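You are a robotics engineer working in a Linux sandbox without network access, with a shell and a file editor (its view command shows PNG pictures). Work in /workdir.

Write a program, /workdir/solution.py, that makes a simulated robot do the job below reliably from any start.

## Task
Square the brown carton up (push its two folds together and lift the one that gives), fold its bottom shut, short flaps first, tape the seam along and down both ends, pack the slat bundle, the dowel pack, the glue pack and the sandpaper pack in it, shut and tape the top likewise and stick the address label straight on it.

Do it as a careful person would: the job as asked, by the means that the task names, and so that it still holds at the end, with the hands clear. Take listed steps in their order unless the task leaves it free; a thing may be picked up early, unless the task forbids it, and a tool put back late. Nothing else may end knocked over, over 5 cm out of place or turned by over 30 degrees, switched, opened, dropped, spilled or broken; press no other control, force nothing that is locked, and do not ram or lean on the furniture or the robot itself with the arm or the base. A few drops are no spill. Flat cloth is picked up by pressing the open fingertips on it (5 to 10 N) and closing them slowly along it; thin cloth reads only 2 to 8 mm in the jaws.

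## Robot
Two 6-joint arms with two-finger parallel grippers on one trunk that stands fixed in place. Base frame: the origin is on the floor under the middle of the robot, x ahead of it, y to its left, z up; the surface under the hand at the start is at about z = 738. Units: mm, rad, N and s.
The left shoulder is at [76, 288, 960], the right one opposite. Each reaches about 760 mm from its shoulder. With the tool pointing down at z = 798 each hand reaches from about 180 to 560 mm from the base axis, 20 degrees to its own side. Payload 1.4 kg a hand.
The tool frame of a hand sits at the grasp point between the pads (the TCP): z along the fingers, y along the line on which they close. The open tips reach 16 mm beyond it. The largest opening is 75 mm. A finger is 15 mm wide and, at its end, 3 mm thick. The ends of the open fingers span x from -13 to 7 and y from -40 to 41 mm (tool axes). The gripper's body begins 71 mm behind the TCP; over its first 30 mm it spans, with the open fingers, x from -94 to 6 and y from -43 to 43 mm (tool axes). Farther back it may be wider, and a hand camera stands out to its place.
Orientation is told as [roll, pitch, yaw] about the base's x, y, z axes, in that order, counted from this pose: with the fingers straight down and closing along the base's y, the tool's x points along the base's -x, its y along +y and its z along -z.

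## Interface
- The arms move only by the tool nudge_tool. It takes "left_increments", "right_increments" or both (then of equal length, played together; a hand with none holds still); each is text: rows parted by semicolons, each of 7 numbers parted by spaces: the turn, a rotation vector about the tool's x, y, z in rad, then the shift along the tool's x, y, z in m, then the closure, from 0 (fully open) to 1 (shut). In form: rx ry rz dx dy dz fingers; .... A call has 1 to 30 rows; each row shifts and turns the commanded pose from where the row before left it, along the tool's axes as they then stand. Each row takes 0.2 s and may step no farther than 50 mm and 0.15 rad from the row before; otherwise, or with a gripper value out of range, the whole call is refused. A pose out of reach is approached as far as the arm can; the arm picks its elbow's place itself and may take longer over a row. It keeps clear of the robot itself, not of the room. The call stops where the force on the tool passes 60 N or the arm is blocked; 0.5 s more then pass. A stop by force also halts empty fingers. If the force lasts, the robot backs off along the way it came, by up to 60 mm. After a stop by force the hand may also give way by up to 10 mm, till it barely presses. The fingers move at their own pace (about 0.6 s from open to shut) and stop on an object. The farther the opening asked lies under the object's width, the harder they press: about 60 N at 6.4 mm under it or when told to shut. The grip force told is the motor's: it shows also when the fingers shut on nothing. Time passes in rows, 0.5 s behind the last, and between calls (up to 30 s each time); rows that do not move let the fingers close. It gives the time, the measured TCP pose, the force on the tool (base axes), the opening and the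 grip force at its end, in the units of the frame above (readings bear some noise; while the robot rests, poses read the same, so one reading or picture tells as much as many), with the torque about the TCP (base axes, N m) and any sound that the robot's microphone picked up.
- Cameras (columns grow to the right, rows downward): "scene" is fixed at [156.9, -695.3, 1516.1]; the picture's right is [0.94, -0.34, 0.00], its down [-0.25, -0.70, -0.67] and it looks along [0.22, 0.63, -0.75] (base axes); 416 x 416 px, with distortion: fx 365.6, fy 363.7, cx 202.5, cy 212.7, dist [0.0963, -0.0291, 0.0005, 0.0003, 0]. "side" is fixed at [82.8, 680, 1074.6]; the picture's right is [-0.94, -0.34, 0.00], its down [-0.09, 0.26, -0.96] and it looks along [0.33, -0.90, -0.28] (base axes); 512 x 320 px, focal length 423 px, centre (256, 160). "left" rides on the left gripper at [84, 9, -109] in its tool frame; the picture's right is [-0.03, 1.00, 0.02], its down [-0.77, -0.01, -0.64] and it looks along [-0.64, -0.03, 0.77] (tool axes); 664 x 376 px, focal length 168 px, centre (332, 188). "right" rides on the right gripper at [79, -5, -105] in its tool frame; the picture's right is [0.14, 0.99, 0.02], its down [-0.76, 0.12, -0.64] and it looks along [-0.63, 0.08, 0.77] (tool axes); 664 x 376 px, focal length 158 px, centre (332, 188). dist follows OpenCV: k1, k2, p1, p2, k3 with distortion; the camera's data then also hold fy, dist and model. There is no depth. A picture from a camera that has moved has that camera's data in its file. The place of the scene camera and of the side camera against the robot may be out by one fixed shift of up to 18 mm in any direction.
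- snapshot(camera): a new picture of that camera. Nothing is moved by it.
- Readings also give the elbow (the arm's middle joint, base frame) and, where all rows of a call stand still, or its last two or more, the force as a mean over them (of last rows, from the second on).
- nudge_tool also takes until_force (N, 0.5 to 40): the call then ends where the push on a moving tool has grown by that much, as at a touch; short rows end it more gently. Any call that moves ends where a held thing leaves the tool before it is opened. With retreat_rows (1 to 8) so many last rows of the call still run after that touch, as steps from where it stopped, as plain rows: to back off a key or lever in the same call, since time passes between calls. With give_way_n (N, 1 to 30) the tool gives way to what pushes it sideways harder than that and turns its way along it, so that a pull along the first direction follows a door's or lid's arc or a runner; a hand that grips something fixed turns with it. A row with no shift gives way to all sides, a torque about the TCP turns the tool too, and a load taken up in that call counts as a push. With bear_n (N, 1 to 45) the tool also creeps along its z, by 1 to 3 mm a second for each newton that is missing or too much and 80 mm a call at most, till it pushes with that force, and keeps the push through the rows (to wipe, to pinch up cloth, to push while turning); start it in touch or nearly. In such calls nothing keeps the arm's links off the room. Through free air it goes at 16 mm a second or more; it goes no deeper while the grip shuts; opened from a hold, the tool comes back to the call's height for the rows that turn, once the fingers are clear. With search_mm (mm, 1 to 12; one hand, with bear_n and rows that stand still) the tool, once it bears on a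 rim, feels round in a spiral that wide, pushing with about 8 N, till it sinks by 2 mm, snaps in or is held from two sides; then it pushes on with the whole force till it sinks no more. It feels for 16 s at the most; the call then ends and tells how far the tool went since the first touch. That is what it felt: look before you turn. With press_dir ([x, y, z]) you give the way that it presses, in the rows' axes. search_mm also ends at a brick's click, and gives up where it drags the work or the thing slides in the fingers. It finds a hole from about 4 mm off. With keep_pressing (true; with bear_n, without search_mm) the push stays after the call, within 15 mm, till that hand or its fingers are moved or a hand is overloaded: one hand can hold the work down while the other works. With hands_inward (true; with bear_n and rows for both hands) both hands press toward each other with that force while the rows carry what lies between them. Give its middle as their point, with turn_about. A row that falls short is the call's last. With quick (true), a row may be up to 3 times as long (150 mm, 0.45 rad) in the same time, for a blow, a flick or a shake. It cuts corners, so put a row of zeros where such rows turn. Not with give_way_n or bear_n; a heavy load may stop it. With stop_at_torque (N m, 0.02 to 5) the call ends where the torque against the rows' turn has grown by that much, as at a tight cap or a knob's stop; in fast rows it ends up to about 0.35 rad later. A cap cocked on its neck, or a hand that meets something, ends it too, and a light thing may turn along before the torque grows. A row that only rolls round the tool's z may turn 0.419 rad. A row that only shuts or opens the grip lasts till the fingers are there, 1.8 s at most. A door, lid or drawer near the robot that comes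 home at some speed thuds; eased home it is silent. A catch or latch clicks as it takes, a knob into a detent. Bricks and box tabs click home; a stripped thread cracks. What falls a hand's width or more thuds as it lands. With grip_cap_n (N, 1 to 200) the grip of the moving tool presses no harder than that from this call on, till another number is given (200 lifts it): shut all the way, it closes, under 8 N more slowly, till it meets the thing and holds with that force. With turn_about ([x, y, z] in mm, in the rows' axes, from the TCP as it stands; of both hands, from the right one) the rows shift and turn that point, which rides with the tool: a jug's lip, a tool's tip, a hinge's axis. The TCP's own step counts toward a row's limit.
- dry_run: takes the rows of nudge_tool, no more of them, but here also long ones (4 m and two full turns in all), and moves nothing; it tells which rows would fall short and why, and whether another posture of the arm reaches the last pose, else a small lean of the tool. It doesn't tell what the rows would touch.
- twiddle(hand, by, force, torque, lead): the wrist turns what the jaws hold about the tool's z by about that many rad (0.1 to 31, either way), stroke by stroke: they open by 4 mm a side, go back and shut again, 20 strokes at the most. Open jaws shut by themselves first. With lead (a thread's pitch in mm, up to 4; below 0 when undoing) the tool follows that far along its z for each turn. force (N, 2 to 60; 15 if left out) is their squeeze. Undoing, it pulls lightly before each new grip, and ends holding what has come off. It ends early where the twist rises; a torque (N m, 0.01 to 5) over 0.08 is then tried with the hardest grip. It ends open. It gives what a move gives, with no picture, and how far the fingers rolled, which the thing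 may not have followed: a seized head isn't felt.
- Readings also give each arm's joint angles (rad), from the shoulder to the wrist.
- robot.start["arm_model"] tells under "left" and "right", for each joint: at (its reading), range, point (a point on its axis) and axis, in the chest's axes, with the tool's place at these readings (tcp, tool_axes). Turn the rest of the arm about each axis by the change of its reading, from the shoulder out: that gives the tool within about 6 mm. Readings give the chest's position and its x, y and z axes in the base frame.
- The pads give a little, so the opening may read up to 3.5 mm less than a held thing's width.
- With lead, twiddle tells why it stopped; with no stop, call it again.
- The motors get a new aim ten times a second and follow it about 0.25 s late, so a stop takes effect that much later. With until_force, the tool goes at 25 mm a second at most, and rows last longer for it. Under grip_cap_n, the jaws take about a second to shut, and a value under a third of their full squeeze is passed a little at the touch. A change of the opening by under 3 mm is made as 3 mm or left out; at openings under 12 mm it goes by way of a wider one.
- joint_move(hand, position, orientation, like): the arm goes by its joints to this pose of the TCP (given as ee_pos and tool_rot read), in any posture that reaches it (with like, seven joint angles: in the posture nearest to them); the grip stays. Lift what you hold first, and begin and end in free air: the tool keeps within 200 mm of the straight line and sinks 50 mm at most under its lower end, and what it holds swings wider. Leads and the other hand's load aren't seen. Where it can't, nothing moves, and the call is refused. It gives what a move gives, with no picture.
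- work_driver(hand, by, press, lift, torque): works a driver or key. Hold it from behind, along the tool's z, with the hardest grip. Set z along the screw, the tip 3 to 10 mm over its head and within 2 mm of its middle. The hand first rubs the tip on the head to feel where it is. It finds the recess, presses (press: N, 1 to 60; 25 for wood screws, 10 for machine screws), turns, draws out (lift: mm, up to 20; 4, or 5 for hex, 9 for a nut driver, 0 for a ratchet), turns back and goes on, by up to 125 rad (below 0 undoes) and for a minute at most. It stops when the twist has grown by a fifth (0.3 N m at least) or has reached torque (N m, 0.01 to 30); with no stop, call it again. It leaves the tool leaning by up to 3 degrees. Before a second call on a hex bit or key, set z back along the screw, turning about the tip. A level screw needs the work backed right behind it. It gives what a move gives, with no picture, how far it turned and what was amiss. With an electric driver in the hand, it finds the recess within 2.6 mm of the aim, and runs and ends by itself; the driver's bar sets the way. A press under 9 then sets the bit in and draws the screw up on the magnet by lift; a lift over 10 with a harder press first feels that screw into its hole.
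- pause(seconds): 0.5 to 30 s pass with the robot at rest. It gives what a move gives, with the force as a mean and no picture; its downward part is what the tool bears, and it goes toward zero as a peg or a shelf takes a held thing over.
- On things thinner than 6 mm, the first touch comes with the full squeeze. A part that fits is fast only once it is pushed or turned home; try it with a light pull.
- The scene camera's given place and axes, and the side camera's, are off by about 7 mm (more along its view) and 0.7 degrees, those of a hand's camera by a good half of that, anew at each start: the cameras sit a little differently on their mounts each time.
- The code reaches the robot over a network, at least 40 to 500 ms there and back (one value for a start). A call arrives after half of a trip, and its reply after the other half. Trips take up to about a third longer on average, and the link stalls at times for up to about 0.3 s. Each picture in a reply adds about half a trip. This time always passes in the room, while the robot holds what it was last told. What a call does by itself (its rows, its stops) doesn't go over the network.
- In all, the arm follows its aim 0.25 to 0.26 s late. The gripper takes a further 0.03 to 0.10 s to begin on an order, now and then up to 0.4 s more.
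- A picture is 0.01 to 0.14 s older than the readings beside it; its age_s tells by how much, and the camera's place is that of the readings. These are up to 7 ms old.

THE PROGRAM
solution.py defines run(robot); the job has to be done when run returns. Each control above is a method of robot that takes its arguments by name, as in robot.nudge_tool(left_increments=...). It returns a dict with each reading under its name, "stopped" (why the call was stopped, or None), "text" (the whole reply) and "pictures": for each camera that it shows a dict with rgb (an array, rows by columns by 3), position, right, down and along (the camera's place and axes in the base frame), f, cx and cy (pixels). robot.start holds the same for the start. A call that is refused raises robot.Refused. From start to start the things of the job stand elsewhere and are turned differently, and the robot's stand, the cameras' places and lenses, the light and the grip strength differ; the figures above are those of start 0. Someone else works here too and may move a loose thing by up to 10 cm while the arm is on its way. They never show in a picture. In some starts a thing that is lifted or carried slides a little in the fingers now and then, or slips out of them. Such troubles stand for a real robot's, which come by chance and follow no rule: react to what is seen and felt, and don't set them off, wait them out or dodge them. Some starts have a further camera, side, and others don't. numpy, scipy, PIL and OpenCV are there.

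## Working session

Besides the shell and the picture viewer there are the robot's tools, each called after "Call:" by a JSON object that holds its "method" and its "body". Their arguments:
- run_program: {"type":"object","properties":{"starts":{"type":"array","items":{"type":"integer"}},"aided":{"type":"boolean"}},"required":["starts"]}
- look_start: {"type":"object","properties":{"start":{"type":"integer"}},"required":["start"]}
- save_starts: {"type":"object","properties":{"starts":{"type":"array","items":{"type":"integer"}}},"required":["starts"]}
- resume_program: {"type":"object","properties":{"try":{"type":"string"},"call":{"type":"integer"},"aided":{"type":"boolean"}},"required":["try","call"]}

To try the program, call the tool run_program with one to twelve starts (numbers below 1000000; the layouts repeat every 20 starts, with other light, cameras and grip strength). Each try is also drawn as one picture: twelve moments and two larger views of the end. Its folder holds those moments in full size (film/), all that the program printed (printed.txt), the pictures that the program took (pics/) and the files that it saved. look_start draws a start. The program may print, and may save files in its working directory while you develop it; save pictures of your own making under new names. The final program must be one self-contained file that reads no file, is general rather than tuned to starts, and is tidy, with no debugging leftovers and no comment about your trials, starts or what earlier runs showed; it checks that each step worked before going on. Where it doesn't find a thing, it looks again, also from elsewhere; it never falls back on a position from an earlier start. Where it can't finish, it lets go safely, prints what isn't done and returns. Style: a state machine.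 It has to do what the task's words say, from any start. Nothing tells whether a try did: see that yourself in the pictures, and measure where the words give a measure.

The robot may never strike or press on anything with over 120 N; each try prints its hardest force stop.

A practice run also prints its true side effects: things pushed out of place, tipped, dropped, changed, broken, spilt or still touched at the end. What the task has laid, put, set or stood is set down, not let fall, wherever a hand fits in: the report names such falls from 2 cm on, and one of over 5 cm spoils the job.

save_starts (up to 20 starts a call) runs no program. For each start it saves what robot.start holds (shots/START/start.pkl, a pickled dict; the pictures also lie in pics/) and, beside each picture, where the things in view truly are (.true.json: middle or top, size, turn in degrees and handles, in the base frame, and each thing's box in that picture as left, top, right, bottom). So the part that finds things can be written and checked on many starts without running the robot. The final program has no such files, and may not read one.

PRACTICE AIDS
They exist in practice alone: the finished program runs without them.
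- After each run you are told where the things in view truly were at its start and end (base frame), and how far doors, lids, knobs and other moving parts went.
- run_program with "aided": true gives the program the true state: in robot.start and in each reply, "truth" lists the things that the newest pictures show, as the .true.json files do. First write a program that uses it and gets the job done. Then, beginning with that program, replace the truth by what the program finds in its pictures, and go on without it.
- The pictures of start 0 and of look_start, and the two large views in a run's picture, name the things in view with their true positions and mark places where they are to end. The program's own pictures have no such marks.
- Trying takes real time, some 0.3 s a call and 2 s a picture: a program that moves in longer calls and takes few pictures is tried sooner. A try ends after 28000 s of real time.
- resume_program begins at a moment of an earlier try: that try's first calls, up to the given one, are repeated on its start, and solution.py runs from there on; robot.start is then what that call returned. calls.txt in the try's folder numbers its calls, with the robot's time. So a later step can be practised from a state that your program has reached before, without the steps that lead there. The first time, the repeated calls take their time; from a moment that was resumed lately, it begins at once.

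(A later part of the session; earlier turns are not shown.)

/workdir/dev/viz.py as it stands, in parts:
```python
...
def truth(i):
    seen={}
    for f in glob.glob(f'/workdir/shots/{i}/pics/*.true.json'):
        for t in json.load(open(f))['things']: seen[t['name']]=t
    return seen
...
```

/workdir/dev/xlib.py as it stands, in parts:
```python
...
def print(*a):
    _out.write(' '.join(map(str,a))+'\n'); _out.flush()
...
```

View /workdir/pics/z.png

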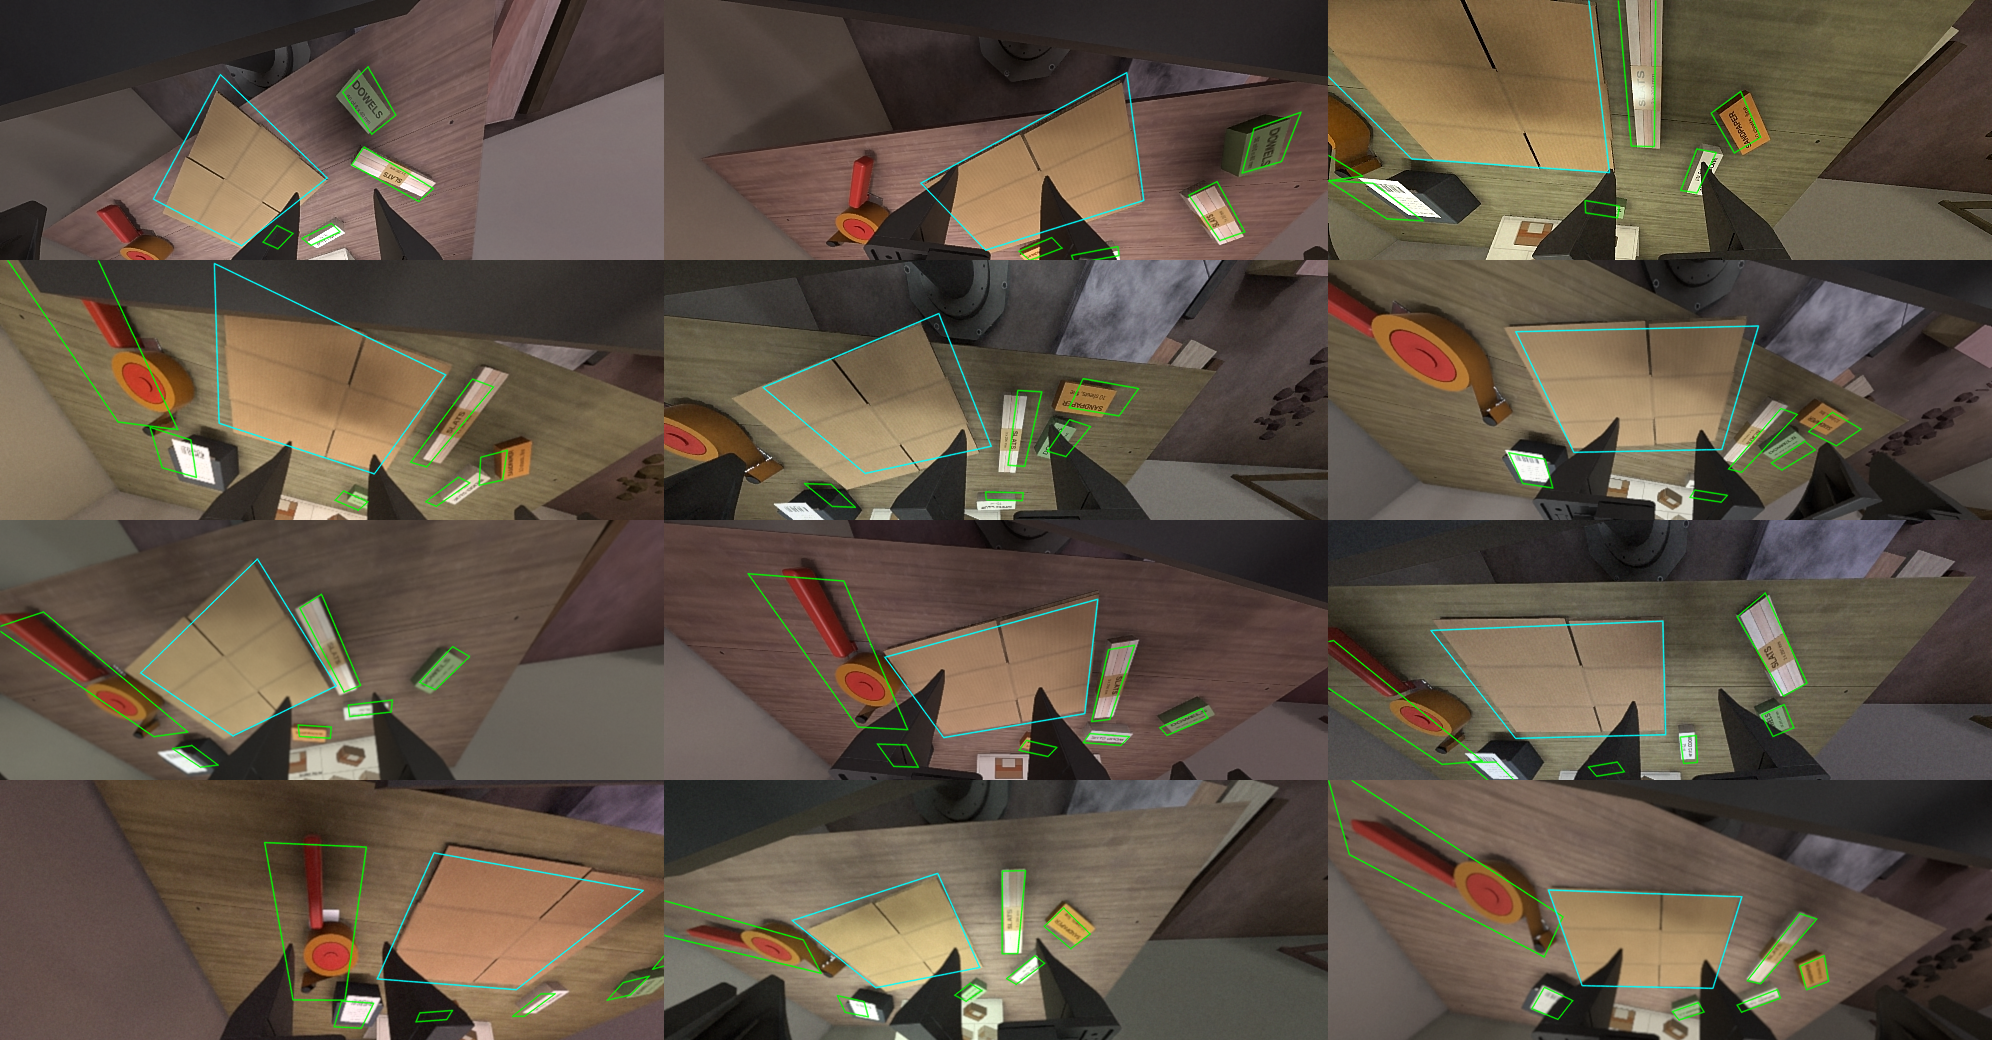

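```bash
cd /workdir && ls -la . dev runs && cat dev/kin.py
```

```text
.:
total 48
drwxr-xr-x  8 agent agent 4096 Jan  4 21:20 .
drwxr-xr-x 22 root  root  4096 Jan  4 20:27 ..
drwxr-xr-x  2 agent agent 4096 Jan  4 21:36 __pycache__
drwxr-xr-x  2 agent agent 4096 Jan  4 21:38 dev
drwxr-xr-x  2 agent agent 4096 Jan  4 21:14 pics
drwxr-xr-x 15 agent agent 4096 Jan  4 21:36 runs
drwxr-xr-x 22 agent agent 4096 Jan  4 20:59 shots
-rw-r--r--  1 agent agent 9487 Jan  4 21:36 solution.py
drwxr-xr-x  3 agent agent 4096 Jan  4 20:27 start0

dev:
total 56
drwxr-xr-x 2 agent agent 4096 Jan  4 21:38 .
drwxr-xr-x 8 agent agent 4096 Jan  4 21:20 ..
-rw-r--r-- 1 agent agent 1690 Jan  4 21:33 fake.py
-rw-r--r-- 1 agent agent  688 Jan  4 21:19 fit0.py
-rw-r--r-- 1 agent agent 4583 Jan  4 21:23 kin.py
-rwxr-xr-x 1 agent agent  106 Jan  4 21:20 mkx.sh
-rwxr-xr-x 1 agent agent   84 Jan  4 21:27 o.sh
-rw-r--r-- 1 agent agent 1415 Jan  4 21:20 sheet.py
-rw-r--r-- 1 agent agent  821 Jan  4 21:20 t1.py
-rw-r--r-- 1 agent agent 1967 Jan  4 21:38 viz.py
-rw-r--r-- 1 agent agent 2603 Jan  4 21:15 x0.py
-rw-r--r-- 1 agent agent  962 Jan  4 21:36 x1.py
-rw-r--r-- 1 agent agent 3942 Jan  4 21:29 xlib.py

runs:
total 60
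drwxr-xr-x 15 agent agent 4096 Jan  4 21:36 .
drwxr-xr-x  8 agent agent 4096 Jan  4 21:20 ..
drwxr-xr-x  4 agent agent 4096 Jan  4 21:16 002_start0
drwxr-xr-x  4 agent agent 4096 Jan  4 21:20 003_start0
drwxr-xr-x  4 agent agent 4096 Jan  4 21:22 004_start0
drwxr-xr-x  4 agent agent 4096 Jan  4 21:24 005_start0
drwxr-xr-x  4 agent agent 4096 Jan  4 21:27 006_start0
drwxr-xr-x  4 agent agent 4096 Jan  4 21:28 007_start5
drwxr-xr-x  4 agent agent 4096 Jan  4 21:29 008_start5
drwxr-xr-x  4 agent agent 4096 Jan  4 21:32 009_start5
drwxr-xr-x  4 agent agent 4096 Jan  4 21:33 010_start9
drwxr-xr-x  4 agent agent 4096 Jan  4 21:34 011_start5
drwxr-xr-x  4 agent agent 4096 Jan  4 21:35 012_start5
drwxr-xr-x  4 agent agent 4096 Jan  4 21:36 013_start5
drwxr-xr-x  4 agent agent 4096 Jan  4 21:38 014_start5
import math
import numpy as np
import cv2
from scipy.spatial.transform import Rotation
from scipy.optimize import least_squares

# ---------------------------------------------------------------- geometry
HANDS = ("left", "right")
SIDE = {"left": 1.0, "right": -1.0}
DOWN = np.diag([-1.0, 1.0, -1.0])
EX, EY, EZ = np.eye(3)
rad = math.radians


def vec(*values):
    return np.array(values, float)


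def unit(v):
    v = np.asarray(v, float)
    return v / np.linalg.norm(v)


def turn(axis, angle):
    """Rotation matrix about an axis."""
    return cv2.Rodrigues(unit(axis) * float(angle))[0]


def from_rotvec(v):
    return cv2.Rodrigues(np.asarray(v, float))[0]


def to_rotvec(R):
    return Rotation.from_matrix(R).as_rotvec()


def frame(p, R=np.eye(3)):
    """4 x 4 pose from a position and a rotation."""
    T = np.eye(4)
    T[:3, :3], T[:3, 3] = R, p
    return T


def inverse(T):
    return frame(-T[:3, :3].T @ T[:3, 3], T[:3, :3].T)


def apply(T, points):
    return np.asarray(points, float) @ T[:3, :3].T + T[:3, 3]


def shifted(T, by):
    return frame(T[:3, 3] + by, T[:3, :3])


def blend(A, B, s):
    """The pose a share s of the way from A to B."""
    return frame(A[:3, 3] + s * (B[:3, 3] - A[:3, 3]),
                 A[:3, :3] @ from_rotvec(s * to_rotvec(A[:3, :3].T @ B[:3, :3])))


def aim(fingers, camera):
    """Tool axes with the fingers along one direction and the camera's side toward another."""
    z = unit(fingers)
    x = unit(np.asarray(camera, float) - z * (z @ np.asarray(camera, float)))
    return np.column_stack([x, np.cross(z, x), z])


def wrap(angle, period=2 * math.pi):
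    return (angle + period / 2) % period - period / 2


# ---------------------------------------------------------------- arm kinematics
UPPER_ARM, FOREARM, FOREARM_BEND, WRIST_LINK = 264.0, 252.24, 0.2402, 73.9
WRIST_IN_TOOL = vec(-44.0, 0.0, -166.4)
JOINT_LOW = vec(-2.583, -1.536, 0.035, -1.536, 0.035, -2.059)
JOINT_HIGH = vec(3.019, 2.059, 3.054, 1.536, 3.107, 2.059)
MIRROR = np.diag([1.0, -1.0, 1.0, 1.0])


def arm_points(hand, q):
    """Shoulder, elbow and the two wrist joints."""
    out = vec(math.cos(q[0]), -SIDE[hand] * math.sin(q[0]), 0)
    points = [vec(60, 300 * SIDE[hand], 960) + 20 * out]
    for length, lean in ((UPPER_ARM, q[1]), (FOREARM, q[1] + q[2] - FOREARM_BEND), (WRIST_LINK, q[1] + q[2] + q[3])):
        points.append(points[-1] + length * (math.sin(lean) * out + math.cos(lean) * EZ))
    return np.array(points)


def tool_pose(hand, q):
    R = turn(EZ, q[0]) @ turn(EY, q[1] + q[2] + q[3]) @ turn(EX, q[4] - math.pi / 2) @ turn(EZ, q[5])
    T = frame(arm_points("right", q)[3] - R @ WRIST_IN_TOOL, R)
    return MIRROR @ T @ MIRROR if hand == "left" else T


def joints_for(hand, T):
    """Joint angles for a tool pose, and the room (rad) left to the nearest limit; below 0 is out of reach."""
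    if hand == "left":
        T = MIRROR @ T @ MIRROR
    w = T[:3, :3] @ WRIST_IN_TOOL + T[:3, 3] - (60, -300, 960)
    q1 = math.atan2(w[1], w[0])
    c, s = math.cos(q1), math.sin(q1)
    R = np.array([[c, s, 0], [-s, c, 0], [0, 0, 1]]) @ T[:3, :3]
    lean = math.atan2(R[0, 2], R[2, 2]) % (2 * math.pi)
    q5 = math.pi / 2 - math.asin(min(1.0, max(-1.0, R[1, 2])))
    q6 = math.atan2(R[1, 0], R[1, 1])
    r = math.hypot(w[0], w[1]) - 20 - WRIST_LINK * math.sin(lean)
    z = w[2] - WRIST_LINK * math.cos(lean)
    cos_bend = (r * r + z * z - UPPER_ARM ** 2 - FOREARM ** 2) / (2 * UPPER_ARM * FOREARM)
    bend = math.acos(min(1.0, max(-1.0, cos_bend)))
    q2 = math.atan2(r, z) - math.atan2(FOREARM * math.sin(bend), UPPER_ARM + FOREARM * math.cos(bend))
    q3 = bend + FOREARM_BEND
    q = vec(q1, q2, q3, lean - q2 - q3, q5, q6)
    stretch = 2.0 * (0.99 - cos_bend)
    return q, min(stretch, (q - JOINT_LOW).min(), (JOINT_HIGH - q).min())


JOINT_STIFFNESS = vec(80, 80, 80, 10, 10, 10)       # N m / rad


def jacobian(hand, q, point):
    """How a point of the tool (m) and the tool's turn (rad) follow the joints."""
    T = tool_pose(hand, q)
    J = np.zeros((6, 6))
    for j in range(6):
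        Tj = tool_pose(hand, q + 1e-5 * np.eye(6)[j])
        W = (Tj[:3, :3] @ T[:3, :3].T) / 1e-5
        J[:, j] = [*((apply(Tj, point) - apply(T, point)) / 1e-2), W[2, 1], W[0, 2], W[1, 0]]
    return J


def leaning(hand, T, force, point=(0, 0, 0), torque=(0, 0, 0)):
    """The command with which the soft arm stands at T while it exerts a force at a point of the tool."""
    q = joints_for(hand, T)[0]
    return tool_pose(hand, q + jacobian(hand, q, point).T @ np.r_[force, torque] / JOINT_STIFFNESS)
```

```bash
cd /workdir/dev && cat xlib.py && cat mkx.sh o.sh && cat viz.py sheet.py fake.py && cat x1.py
```

```text
import pickle, time, os
np.set_printoptions(precision=1, suppress=True, linewidth=200)
_out=open('out.txt','w')
def print(*a):
    _out.write(' '.join(map(str,a))+'\n'); _out.flush()
SHOW=[]
class X:
    def __init__(s,robot):
        s.r=robot; s.last=robot.start; s.log=[]; s.truth={}
        if 'left_ee_pos' not in s.last: s.last=robot.pause(seconds=0.5)
        s.cmd={h:s.pose(h) for h in HANDS}
        s.g={h:(1.0 if s.last[h+'_grip_force']>3 else float(np.clip(1-s.last[h+'_gripper_width']/75,0,1))) for h in HANDS}
        s.take(robot.start)
    def take(s,r):
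        for t in r.get('truth') or []: s.truth[t['name'].replace('brown carton ','')]=t
    def pose(s,h): return frame(s.last[h+'_ee_pos'],Rotation.from_euler('xyz',s.last[h+'_tool_rot']).as_matrix()@DOWN)
    def snap(s,*cams):
        for c in cams:
            try: r=s.r.snapshot(camera=c)
            except s.r.Refused: continue
            s.take(r); p=r['pictures'][c]
            s.log.append(dict(cam=c,pic=p,truth=r.get('truth'),read={k:v for k,v in s.last.items() if k not in('pictures','text')}))
            if r.get('truth'):
                o=[]
                for t in r['truth']:
                    n=t['name'].replace('brown carton ','')
                    if 'now' in t:
                        if abs(t['now'])>=1.5: o.append(''.join(w[0] for w in n.split())+'=%d'%round(t['now']))
                    elif n=='brown carton' or n in SHOW or ('tape' in n and 'gun' not in n): o.append('%s%s y%s t%s'%(n[:5],np.array(t.get('centre',0)).astype(int),t.get('yaw'),t.get('tilt')))
                print('   snap',len(s.log)-1,c,' '.join(sorted(o)))
    def save(s): pickle.dump(s.log,open('log.pkl','wb'))
    def go(s,left=None,right=None,gl=None,gr=None,step=30,n=1,quiet=False,**k):
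        W={h:(w if isinstance(w,list) else [w]) for h,w in(('left',left),('right',right)) if w is not None}
        for h,g in(('left',gl),('right',gr)):
            if g is not None:
                s.g[h]=g
                if h not in W: W[h]=[s.cmd[h]]
        m=max(map(len,W.values()))
        for h in W: W[h]=W[h]+[W[h][-1]]*(m-len(W[h]))
        P={h:[s.cmd[h]] for h in W}
        for i in range(m):
            k_=max([n]+[int(max(np.ceil(np.linalg.norm(W[h][i][:3,3]-P[h][-1][:3,3])/step),np.ceil(np.linalg.norm(to_rotvec(W[h][i][:3,:3].T@P[h][-1][:3,:3]))/0.12))) for h in W])
            for h in W:
                A=P[h][-1]; P[h]+=[blend(A,W[h][i],(j+1)/k_) for j in range(k_)]
        for h in W:
            mm=[joints_for(h,T)[1] for T in P[h]]
            if min(mm)<0: print('  !! reach',h,round(min(mm),2),np.round(joints_for(h,P[h][int(np.argmin(mm))])[0],2).tolist(),np.argmin(mm),len(mm))
        N=len(P[h])-1
        for i in range(0,N,30):
            a={}
            for h in W:
                rows=[]
                for j in range(i,min(N,i+30)):
                    D=inverse(P[h][j])@P[h][j+1]
                    rows.append(' '.join('%.7f'%v for v in(*to_rotvec(D[:3,:3]),*(D[:3,3]/1000),s.g[h])))
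                a[h+'_increments']=';'.join(rows); s.cmd[h]=P[h][min(N,i+30)]
            s.last=s.r.nudge_tool(**a,**k)
            extra=[l for l in s.last['text'].split('\n') if not l.startswith(('stops so','time','left_','right_','chest')) and 'joints allow' not in l]
            if extra: print('  >>',extra)
            if s.last['stopped'] or 'out of reach' in s.last['text']:
                for h in W: s.cmd[h]=s.pose(h)
                if not s.last['stopped']: raise StopIteration
                break
        if not quiet:
          for h in W:
            T=s.pose(h); G=W[h][-1]
            print(h[0],'t',s.last['time'],'at',T[:3,3],'err',T[:3,3]-G[:3,3],np.degrees(to_rotvec(T[:3,:3]@G[:3,:3].T)),'F',s.last[h+'_force'],'w',s.last[h+'_gripper_width'],s.last['stopped'] or '')
        return s.last
def run(robot):
    x=X(robot)
    try: main(x)
    except StopIteration: x.snap('scene')
    finally: x.save()
#!/bin/bash
cd /workdir/dev; cat kin.py xlib.py $1 > ../solution.py; python3 -m py_compile ../solution.py
#!/bin/bash
d=$(ls -dt /workdir/runs/*/ | head -1); echo $d; cut -c1-170 $d/out.txt
import sys; sys.path.insert(0,'/workdir/dev')
from kin import *
import pickle,json,glob
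np.set_printoptions(precision=1,suppress=True,linewidth=200)
def camT(p): return frame(p['position'],np.column_stack([p['right'],p['down'],p['along']]))
def proj(p,P,T=None):
    c=apply(inverse(camT(p) if T is None else T),np.atleast_2d(P)); x=c[:,0]/c[:,2]; y=c[:,1]/c[:,2]
    if 'dist' in p:
        k1,k2,p1,p2,k3=p['dist']; r2=x*x+y*y; s=1+k1*r2+k2*r2*r2+k3*r2**3
        x,y=x*s+2*p1*x*y+p2*(r2+2*x*x),y*s+p1*(r2+2*y*y)+2*p2*x*y
    uv=np.c_[p['cx']+p['f']*x,p['cy']+p.get('fy',p['f'])*y]; uv[c[:,2]<5]=np.nan
    return uv
def truth(i):
    seen={}
    for f in glob.glob(f'/workdir/shots/{i}/pics/*.true.json'):
        for t in json.load(open(f))['things']: seen[t['name']]=t
    return seen
def start(i): return pickle.load(open(f'/workdir/shots/{i}/start.pkl','rb'))
def box(t):
    T=frame(t['centre'],turn(EZ,rad(t['yaw']))); s=np.array(t['size'])/2
    return apply(T,[[s[0],s[1],s[2]],[s[0],-s[1],s[2]],[-s[0],-s[1],s[2]],[-s[0],s[1],s[2]]])
def draw(im,p,P,col=(0,255,0),s=1,T=None):
    for a,b in zip(P,np.roll(P,-1,0)):
        uv=proj(p,np.linspace(a,b,30),T); uv=uv[np.isfinite(uv).all(1)&(np.abs(uv)<2000).all(1)]
        if len(uv)>1: cv2.polylines(im,[(uv*s*8).astype(np.int32)],False,col,1,cv2.LINE_AA,3)
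def ortho(p,T,xr,yr,res=1,C=None):
    X,Y=np.meshgrid(np.arange(*xr,res),np.arange(*yr,res)[::-1]); uv=proj(p,apply(T,np.c_[X.ravel(),Y.ravel(),0*X.ravel()]),C).reshape(*X.shape,2).astype(np.float32)-0.5
    return cv2.remap(p['rgb'][...,::-1],np.nan_to_num(uv[...,0],nan=-9),np.nan_to_num(uv[...,1],nan=-9),cv2.INTER_CUBIC)
def sheet(ims,cols,f='/workdir/pics/z.png'):
    h=max(i.shape[0] for i in ims); w=max(i.shape[1] for i in ims)
    ims=[np.pad(i,((0,h-i.shape[0]),(0,w-i.shape[1]),(0,0))) for i in ims]
    while len(ims)%cols: ims.append(ims[0]*0)
    cv2.imwrite(f,np.vstack([np.hstack(ims[i:i+cols]) for i in range(0,len(ims),cols)]))
import sys,glob,cv2,numpy as np,os
# usage: sheet.py run cols width filter...   (filter: substrings or a-b ranges of picture numbers)
run=sorted(glob.glob('/workdir/runs/%s*'%sys.argv[1]))[-1] if sys.argv[1]!='-' else sorted(glob.glob('/workdir/runs/*'),key=os.path.getmtime)[-1]
cols=int(sys.argv[2]); w=int(sys.argv[3]); fl=sys.argv[4:]
fs=sorted(glob.glob(run+'/pics/*.png'))
rng=[f for f in fl if f[0].isdigit()]; cams=[f for f in fl if not f[0].isdigit()]
def ok(f):
    b=os.path.basename(f); n=int(b.split('_')[0])
    if n==0 and not rng: return False
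    if cams and not any(c in b for c in cams): return False
    if rng and not any(int(r.split('-')[0])<=n<=int(r.split('-')[-1]) for r in rng): return False
    return True
fs=[f for f in fs if ok(f)]
ims=[cv2.imread(f) for f in fs]
h=int(min(w*i.shape[0]/i.shape[1] for i in ims)) if len({i.shape for i in ims})==1 else int(w*0.7)
out=[]
for f,i in zip(fs,ims):
    s=min(w/i.shape[1],h/i.shape[0]); i=cv2.resize(i,None,fx=s,fy=s,interpolation=cv2.INTER_CUBIC if s>1 else cv2.INTER_AREA)[:h,:w]
    i=(255*(i/255.)**0.8).astype(np.uint8)
    c=np.zeros((h,w,3),np.uint8); c[:i.shape[0],:i.shape[1]]=i
    cv2.putText(c,os.path.basename(f)[:-4],(3,14),0,0.5,(0,255,255),1); out.append(c)
while len(out)%cols: out.append(out[0]*0)
cv2.imwrite('/workdir/pics/z.png',np.vstack([np.hstack(out[i:i+cols]) for i in range(0,len(out),cols)]))
print(run,len(fs))
"""kinematic stand-in: python3 dev/fake.py START  (runs solution.py, prints reach warnings)"""
import sys,os,json,glob,pickle,importlib.util
sys.path.insert(0,'/workdir/dev')
from kin import *
class Fake:
    class Refused(Exception): pass
    def __init__(s,i):
        s.start=pickle.load(open(f'/workdir/shots/{i}/start.pkl','rb')); seen={}
        for f in glob.glob(f'/workdir/shots/{i}/pics/*.true.json'):
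            for t in json.load(open(f))['things']: seen[t['name']]=t
        s.start['truth']=list(seen.values())
        s.T={h:frame(s.start[h+'_ee_pos'],Rotation.from_euler('xyz',s.start[h+'_tool_rot']).as_matrix()@DOWN) for h in HANDS}
    def rep(s):
        r=dict(s.start); r['text']=''
        for h in HANDS:
            r[h+'_ee_pos']=list(s.T[h][:3,3]); r[h+'_tool_rot']=list(Rotation.from_matrix(s.T[h][:3,:3]@DOWN).as_euler('xyz'))
            r[h+'_joint angles']=list(np.insert(joints_for(h,s.T[h])[0],2,0))
        return r
    def nudge_tool(s,**k):
        for h in HANDS:
            for row in (k.get(h+'_increments') or '').split(';'):
                if row:
                    v=np.array(row.split(),float); s.T[h]=s.T[h]@frame(v[3:6]*1000,from_rotvec(v[:3]))
        return s.rep()
    def snapshot(s,camera):
        if camera not in s.start['pictures']: raise s.Refused
        return s.rep()
    def pause(s,seconds): return s.rep()
if __name__=='__main__':
    os.makedirs('/tmp/fake',exist_ok=True); os.chdir('/tmp/fake')
    sp=importlib.util.spec_from_file_location('sol','/workdir/solution.py'); m=importlib.util.module_from_spec(sp); sp.loader.exec_module(m)
    m.run(Fake(int(sys.argv[1]))); os.system('grep -n "!!" out.txt; echo fake done')
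def main(x):
    def CF():
        c=x.truth['brown carton']; return frame([*c['centre'][:2],741],turn(EZ,rad(c['yaw']+90)))
    x.snap('side'); C=CF()
    for h,e,r in (('left',[5.7,23.7,-18.6],[6.1,-0.9,2.5]),('right',[12.3,-29.9,-21.1],[-7.8,-4.9,1.5])):
        T=x.pose(h); x.cmd[h]=frame(T[:3,3]-e,from_rotvec(-np.radians(r))@T[:3,:3])
    P=lambda p,a=0: C@frame(p,turn(EX,rad(a))@DOWN)@frame([3,0,-16])
    tip=(-3,0,16)
    L=x.pose('left')
    def to(a,F):
        t=rad(a); R=P([0,-120-172*math.cos(t)-3*math.sin(t),4+172*math.sin(t)-3*math.cos(t)],50); d=unit(apply(L,tip)-apply(R,tip))
        x.go(leaning('left',L,-F*d*[1,1,0]-2*EZ,tip),leaning('right',R,F*d,tip),step=8); x.snap('scene')
    to(20,7); to(35,5); to(60,3); to(90,3); to(110,3); to(130,3)
    x.snap('side','left','right')
    for a in (120,110,100,90,80,70): to(a,0)
    x.go(P([0,160,60],-50),P([0,-290,150],50)); x.snap('scene','side')
    x.r.pause(seconds=15); x.snap('scene')
```

```bash
cd /workdir && python3 - <<'E'
import cv2,numpy as np
a=[cv2.imread('runs/002_start0/pics/%s_right.png'%n) for n in('015','020','023')]
a.append(cv2.imread('start0/pics/000_right.png'))
cv2.imwrite('pics/z.png',np.vstack([np.hstack(a[:2]),np.hstack(a[2:])]))
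E
cat shots/5/pics/000_scene.true.json | head -c 5000
```

```text
{"time_s": 0.0, "things": [{"name": "brown carton", "centre": [253.0, 16.0, 743.0], "size": [240.0, 101.0, 4.0], "yaw": -90.0, "tilt": 0, "foot_top_z": [741.0, 744.0], "box": [248, 229, 295, 233]}, {"name": "slat bundle", "centre": [331.0, 262.0, 752.0], "size": [200.0, 45.0, 23.0], "yaw": -170.0, "tilt": 0, "foot_top_z": [741.0, 764.0], "box": [186, 253, 283, 283]}, {"name": "brown carton inside", "top": [208.0, 16.0, 829.0], "size": [228.0, 158.0], "yaw": -90.0}, {"name": "dowel pack", "centre": [310.0, 343.0, 756.0], "size": [79.0, 45.0, 30.0], "yaw": -34.0, "tilt": 0, "foot_top_z": [741.0, 771.0], "box": [220, 277, 267, 319]}, {"name": "glue pack", "centre": [477.0, 31.0, 757.0], "size": [102.0, 37.0, 32.0], "yaw": 16.0, "tilt": 0, "foot_top_z": [741.0, 772.0], "box": [155, 180, 200, 205]}, {"name": "sandpaper pack", "centre": [522.0, 357.0, 752.0], "size": [93.0, 48.0, 22.0], "yaw": -97.0, "tilt": 0, "foot_top_z": [741.0, 763.0], "box": [117, 276, 154, 323]}, {"name": "address label", "centre": [512.0, -216.0, 816.0], "size": [76.0, 114.0, 0.0], "yaw": -84.0, "tilt": 0, "foot_top_z": [815.0, 817.0], "box": [153, 108, 196, 124]}, {"name": "brown carton back wall", "centre": [253.0, -154.0, 752.0], "moves": "turns", "axis": [-1.0, 0.0, 0.0], "pivot": [254.0, -274.0, 750.0], "now": 178.0, "shut_open": [90.0, 0.0], "box": [252, 127, 292, 183]}, {"name": "brown carton back top flap", "centre": [347.0, -154.0, 752.0], "handles": [[382.0, -153.0, 752.0]], "moves": "turns", "axis": [0.0, 1.0, 0.0], "pivot": [304.0, -154.0, 752.0], "now": 0.0, "shut_open": [90.0, 0.0], "box": [215, 150, 225, 179]}, {"name": "brown carton left wall", "centre": [252.0, 51.0, 749.0], "moves": "turns", "axis": [-1.0, 0.0, 0.0], "pivot":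 [253.0, -34.0, 751.0], "now": 2.0, "shut_open": [90.0, 0.0], "box": [250, 180, 293, 232]}, {"name": "brown carton front top flap", "centre": [346.0, 16.0, 743.0], "handles": [[381.0, 16.0, 743.0]], "moves": "turns", "axis": [0.0, -1.0, 0.0], "pivot": [303.0, 16.0, 743.0], "now": 0.0, "shut_open": [90.0, 0.0], "box": [211, 179, 248, 230]}, {"name": "brown carton back bottom flap", "centre": [160.0, -154.0, 752.0], "handles": [[125.0, -194.0, 752.0]], "moves": "turns", "axis": [0.0, -1.0, 0.0], "pivot": [203.0, -154.0, 752.0], "now": 0.0, "shut_open": [90.0, 0.0], "box": [288, 128, 311, 183]}, {"name": "brown carton left top flap", "centre": [342.0, 51.0, 749.0], "handles": [[377.0, 52.0, 749.0]], "moves": "turns", "axis": [0.0, 1.0, -0.03], "pivot": [299.0, 51.0, 749.0], "now": 0.0, "shut_open": [90.0, 0.0], "box": [213, 180, 252, 229]}, {"name": "brown carton front bottom flap", "centre": [159.0, 15.0, 743.0], "handles": [[124.0, 54.0, 743.0]], "moves": "turns", "axis": [0.0, 1.0, 0.0], "pivot": [202.0, 16.0, 743.0], "now": 0.0, "shut_open": [90.0, 0.0], "box": [291, 182, 315, 233]}, {"name": "brown carton left bottom flap", "centre": [162.0, 51.0, 749.0], "handles": [[128.0, 23.0, 750.0]], "moves": "turns", "axis": [0.0, -1.0, 0.03], "pivot": [206.0, 51.0, 749.0], "now": 0.0, "shut_open": [90.0, 0.0], "box": [290, 183, 315, 232]}, {"name": "label feeder", "centre": [538.0, -213.0, 778.0], "size": [120.0, 118.0, 75.0], "yaw": -84.0, "tilt": 0, "foot_top_z": [741.0, 816.0], "box": [142, 104, 187, 152]}]}
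```

View /workdir/pics/z.png

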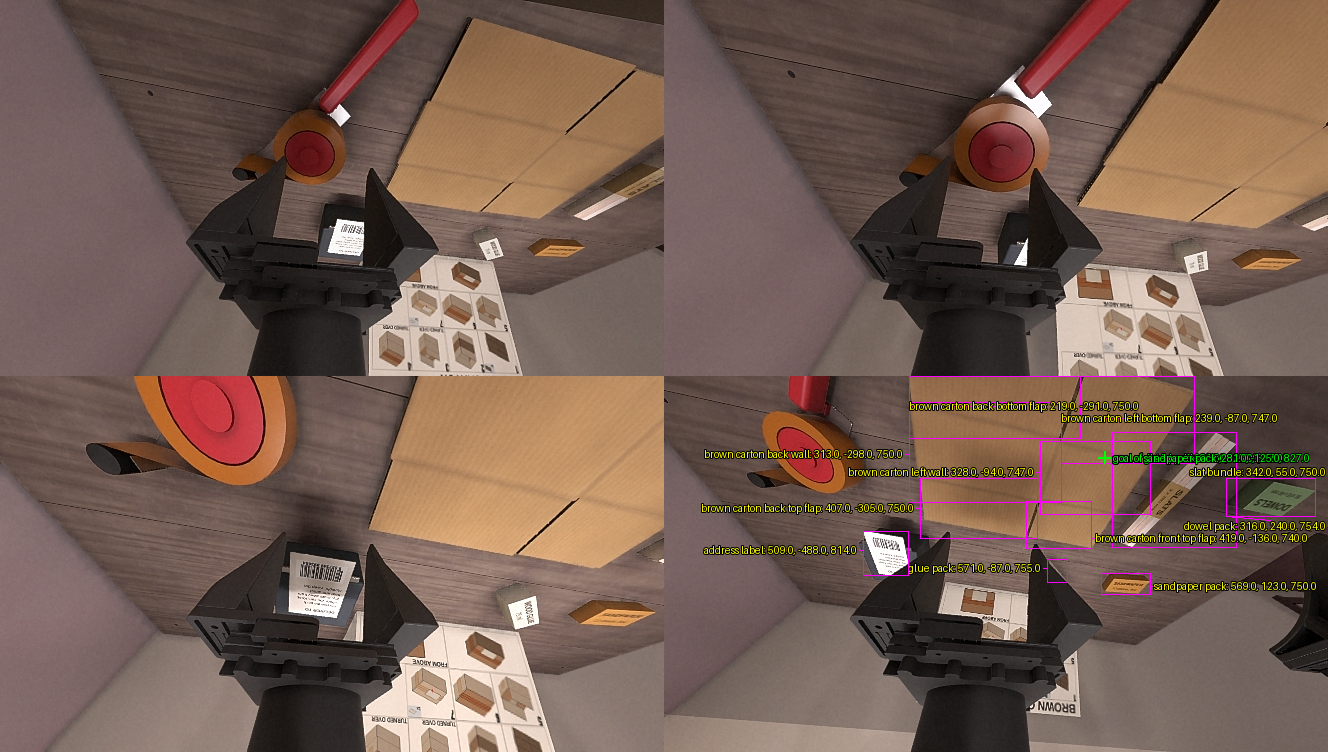

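Call:
{"method": "look_start", "body": {"start": 5}}

```text
time: 0.0
left_ee_pos: [315.8, 232.9, 982.9]
left_tool_rot: [-0.002, 0.014, -0.002]
left_force: [0.5, 0.5, 0.1]
left_ft_torque: [-0.02, -0.03, 0.0]
left_gripper_width: 74.9
left_grip_force: 0.1
left_joint angles: [0.218, 0.145, 0.0, 1.66, 1.349, 1.566, 0.216]
left_elbow: [117.0, 287.0, 1221.0]
right_ee_pos: [266.1, -56.5, 956.2]
right_tool_rot: [0.007, 0.002, 0.003]
right_force: [-0.5, -0.2, 0.0]
right_ft_torque: [0.03, 0.0, 0.0]
right_gripper_width: 74.9
right_grip_force: 0.0
right_joint angles: [0.77, 0.295, 0.0, 1.58, 1.264, 1.564, 0.766]
right_elbow: [129.1, -232.9, 1213.1]
chest position: [0.0, 0.1, 959.9]
chest axes: [[1.0, -0.0003, 0.0], [0.0003, 1.0, 0.0], [0.0, 0.0, 1.0]]
pictures: runs/015_start5/pics/000_scene.png, runs/015_start5/pics/000_right.png, runs/015_start5/pics/000_left.png, runs/015_start5/pics/000_side.png
```

```bash
cd /workdir && python3 - <<'E'
import sys; sys.path.insert(0,'dev')
from viz import *
for i in range(20):
    t=truth(i)
    g=[v for k,v in t.items() if 'gun' in k]
    c=t['brown carton']; l=t.get('address label',{})
    print(i,'carton',c['centre'],c['yaw'],'| gun',[(v['centre'],v['yaw'],v.get('handles')) for v in g],'| label',l.get('centre'),l.get('yaw'))
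print(g, list(t.keys()))
E
```

```text
0 carton [326.0, -129.0, 740.0] -94.0 | gun [] | label [509.0, -488.0, 814.0] -94.0
1 carton [365.0, 106.0, 750.0] -54.0 | gun [] | label [758.0, -226.0, 823.0] -83.0
2 carton [310.0, -5.0, 750.0] -101.0 | gun [([244.0, -445.0, 777.0], 3.0, [[152.0, -467.0, 777.0]])] | label [450.0, -384.0, 824.0] -101.0
3 carton [406.0, 112.0, 752.0] -59.0 | gun [([421.0, -314.0, 779.0], -31.0, [[332.0, -280.0, 779.0]])] | label [659.0, -269.0, 825.0] -102.0
4 carton [367.0, -70.0, 739.0] -79.0 | gun [] | label [582.0, -407.0, 813.0] -95.0
5 carton [253.0, 16.0, 743.0] -90.0 | gun [] | label [512.0, -216.0, 816.0] -84.0
6 carton [379.0, 44.0, 732.0] -64.0 | gun [([412.0, -320.0, 759.0], 8.0, [[322.0, -349.0, 759.0]])] | label [661.0, -267.0, 805.0] -80.0
7 carton [343.0, -137.0, 735.0] -115.0 | gun [] | label [522.0, -434.0, 809.0] -105.0
8 carton [393.0, -45.0, 750.0] -98.0 | gun [([358.0, -492.0, 777.0], -2.0, [[264.0, -507.0, 777.0]])] | label [556.0, -415.0, 823.0] -98.0
9 carton [412.0, -93.0, 738.0] -84.0 | gun [([315.0, -515.0, 766.0], 58.0, [[280.0, -603.0, 766.0]])] | label [603.0, -431.0, 812.0] -123.0
10 carton [406.0, -7.0, 736.0] -103.0 | gun [([394.0, -423.0, 763.0], 23.0, [[314.0, -476.0, 763.0]])] | label [609.0, -264.0, 809.0] -83.0
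11 carton [355.0, -125.0, 747.0] -74.0 | gun [] | label [635.0, -484.0, 821.0] -101.0
12 carton [439.0, -19.0, 733.0] -77.0 | gun [] | label [686.0, -184.0, 806.0] -77.0
13 carton [299.0, 36.0, 735.0] -75.0 | gun [] | label [542.0, -211.0, 808.0] -91.0
14 carton [249.0, -142.0, 735.0] -121.0 | gun [([36.0, -530.0, 763.0], -53.0, [[-34.0, -465.0, 763.0]])] | label [254.0, -546.0, 809.0] -121.0
15 carton [359.0, -124.0, 743.0] -95.0 | gun [([297.0, -519.0, 770.0], 33.0, [[228.0, -584.0, 770.0]])] | label [516.0, -497.0, 816.0] -103.0
16 carton [458.0, 64.0, 751.0] -84.0 | gun [([417.0, -335.0, 778.0], -16.0, [[323.0, -326.0, 778.0]])] | label [631.0, -311.0, 824.0] -101.0
17 carton [328.0, -128.0, 739.0] -101.0 | gun [] | label [467.0, -507.0, 812.0] -101.0
18 carton [313.0, -82.0, 738.0] -69.0 | gun [] | label [584.0, -389.0, 811.0] -97.0Traceback (most recent call last):
  File "<stdin>", line 6, in <module>
KeyError: 'brown carton'
```

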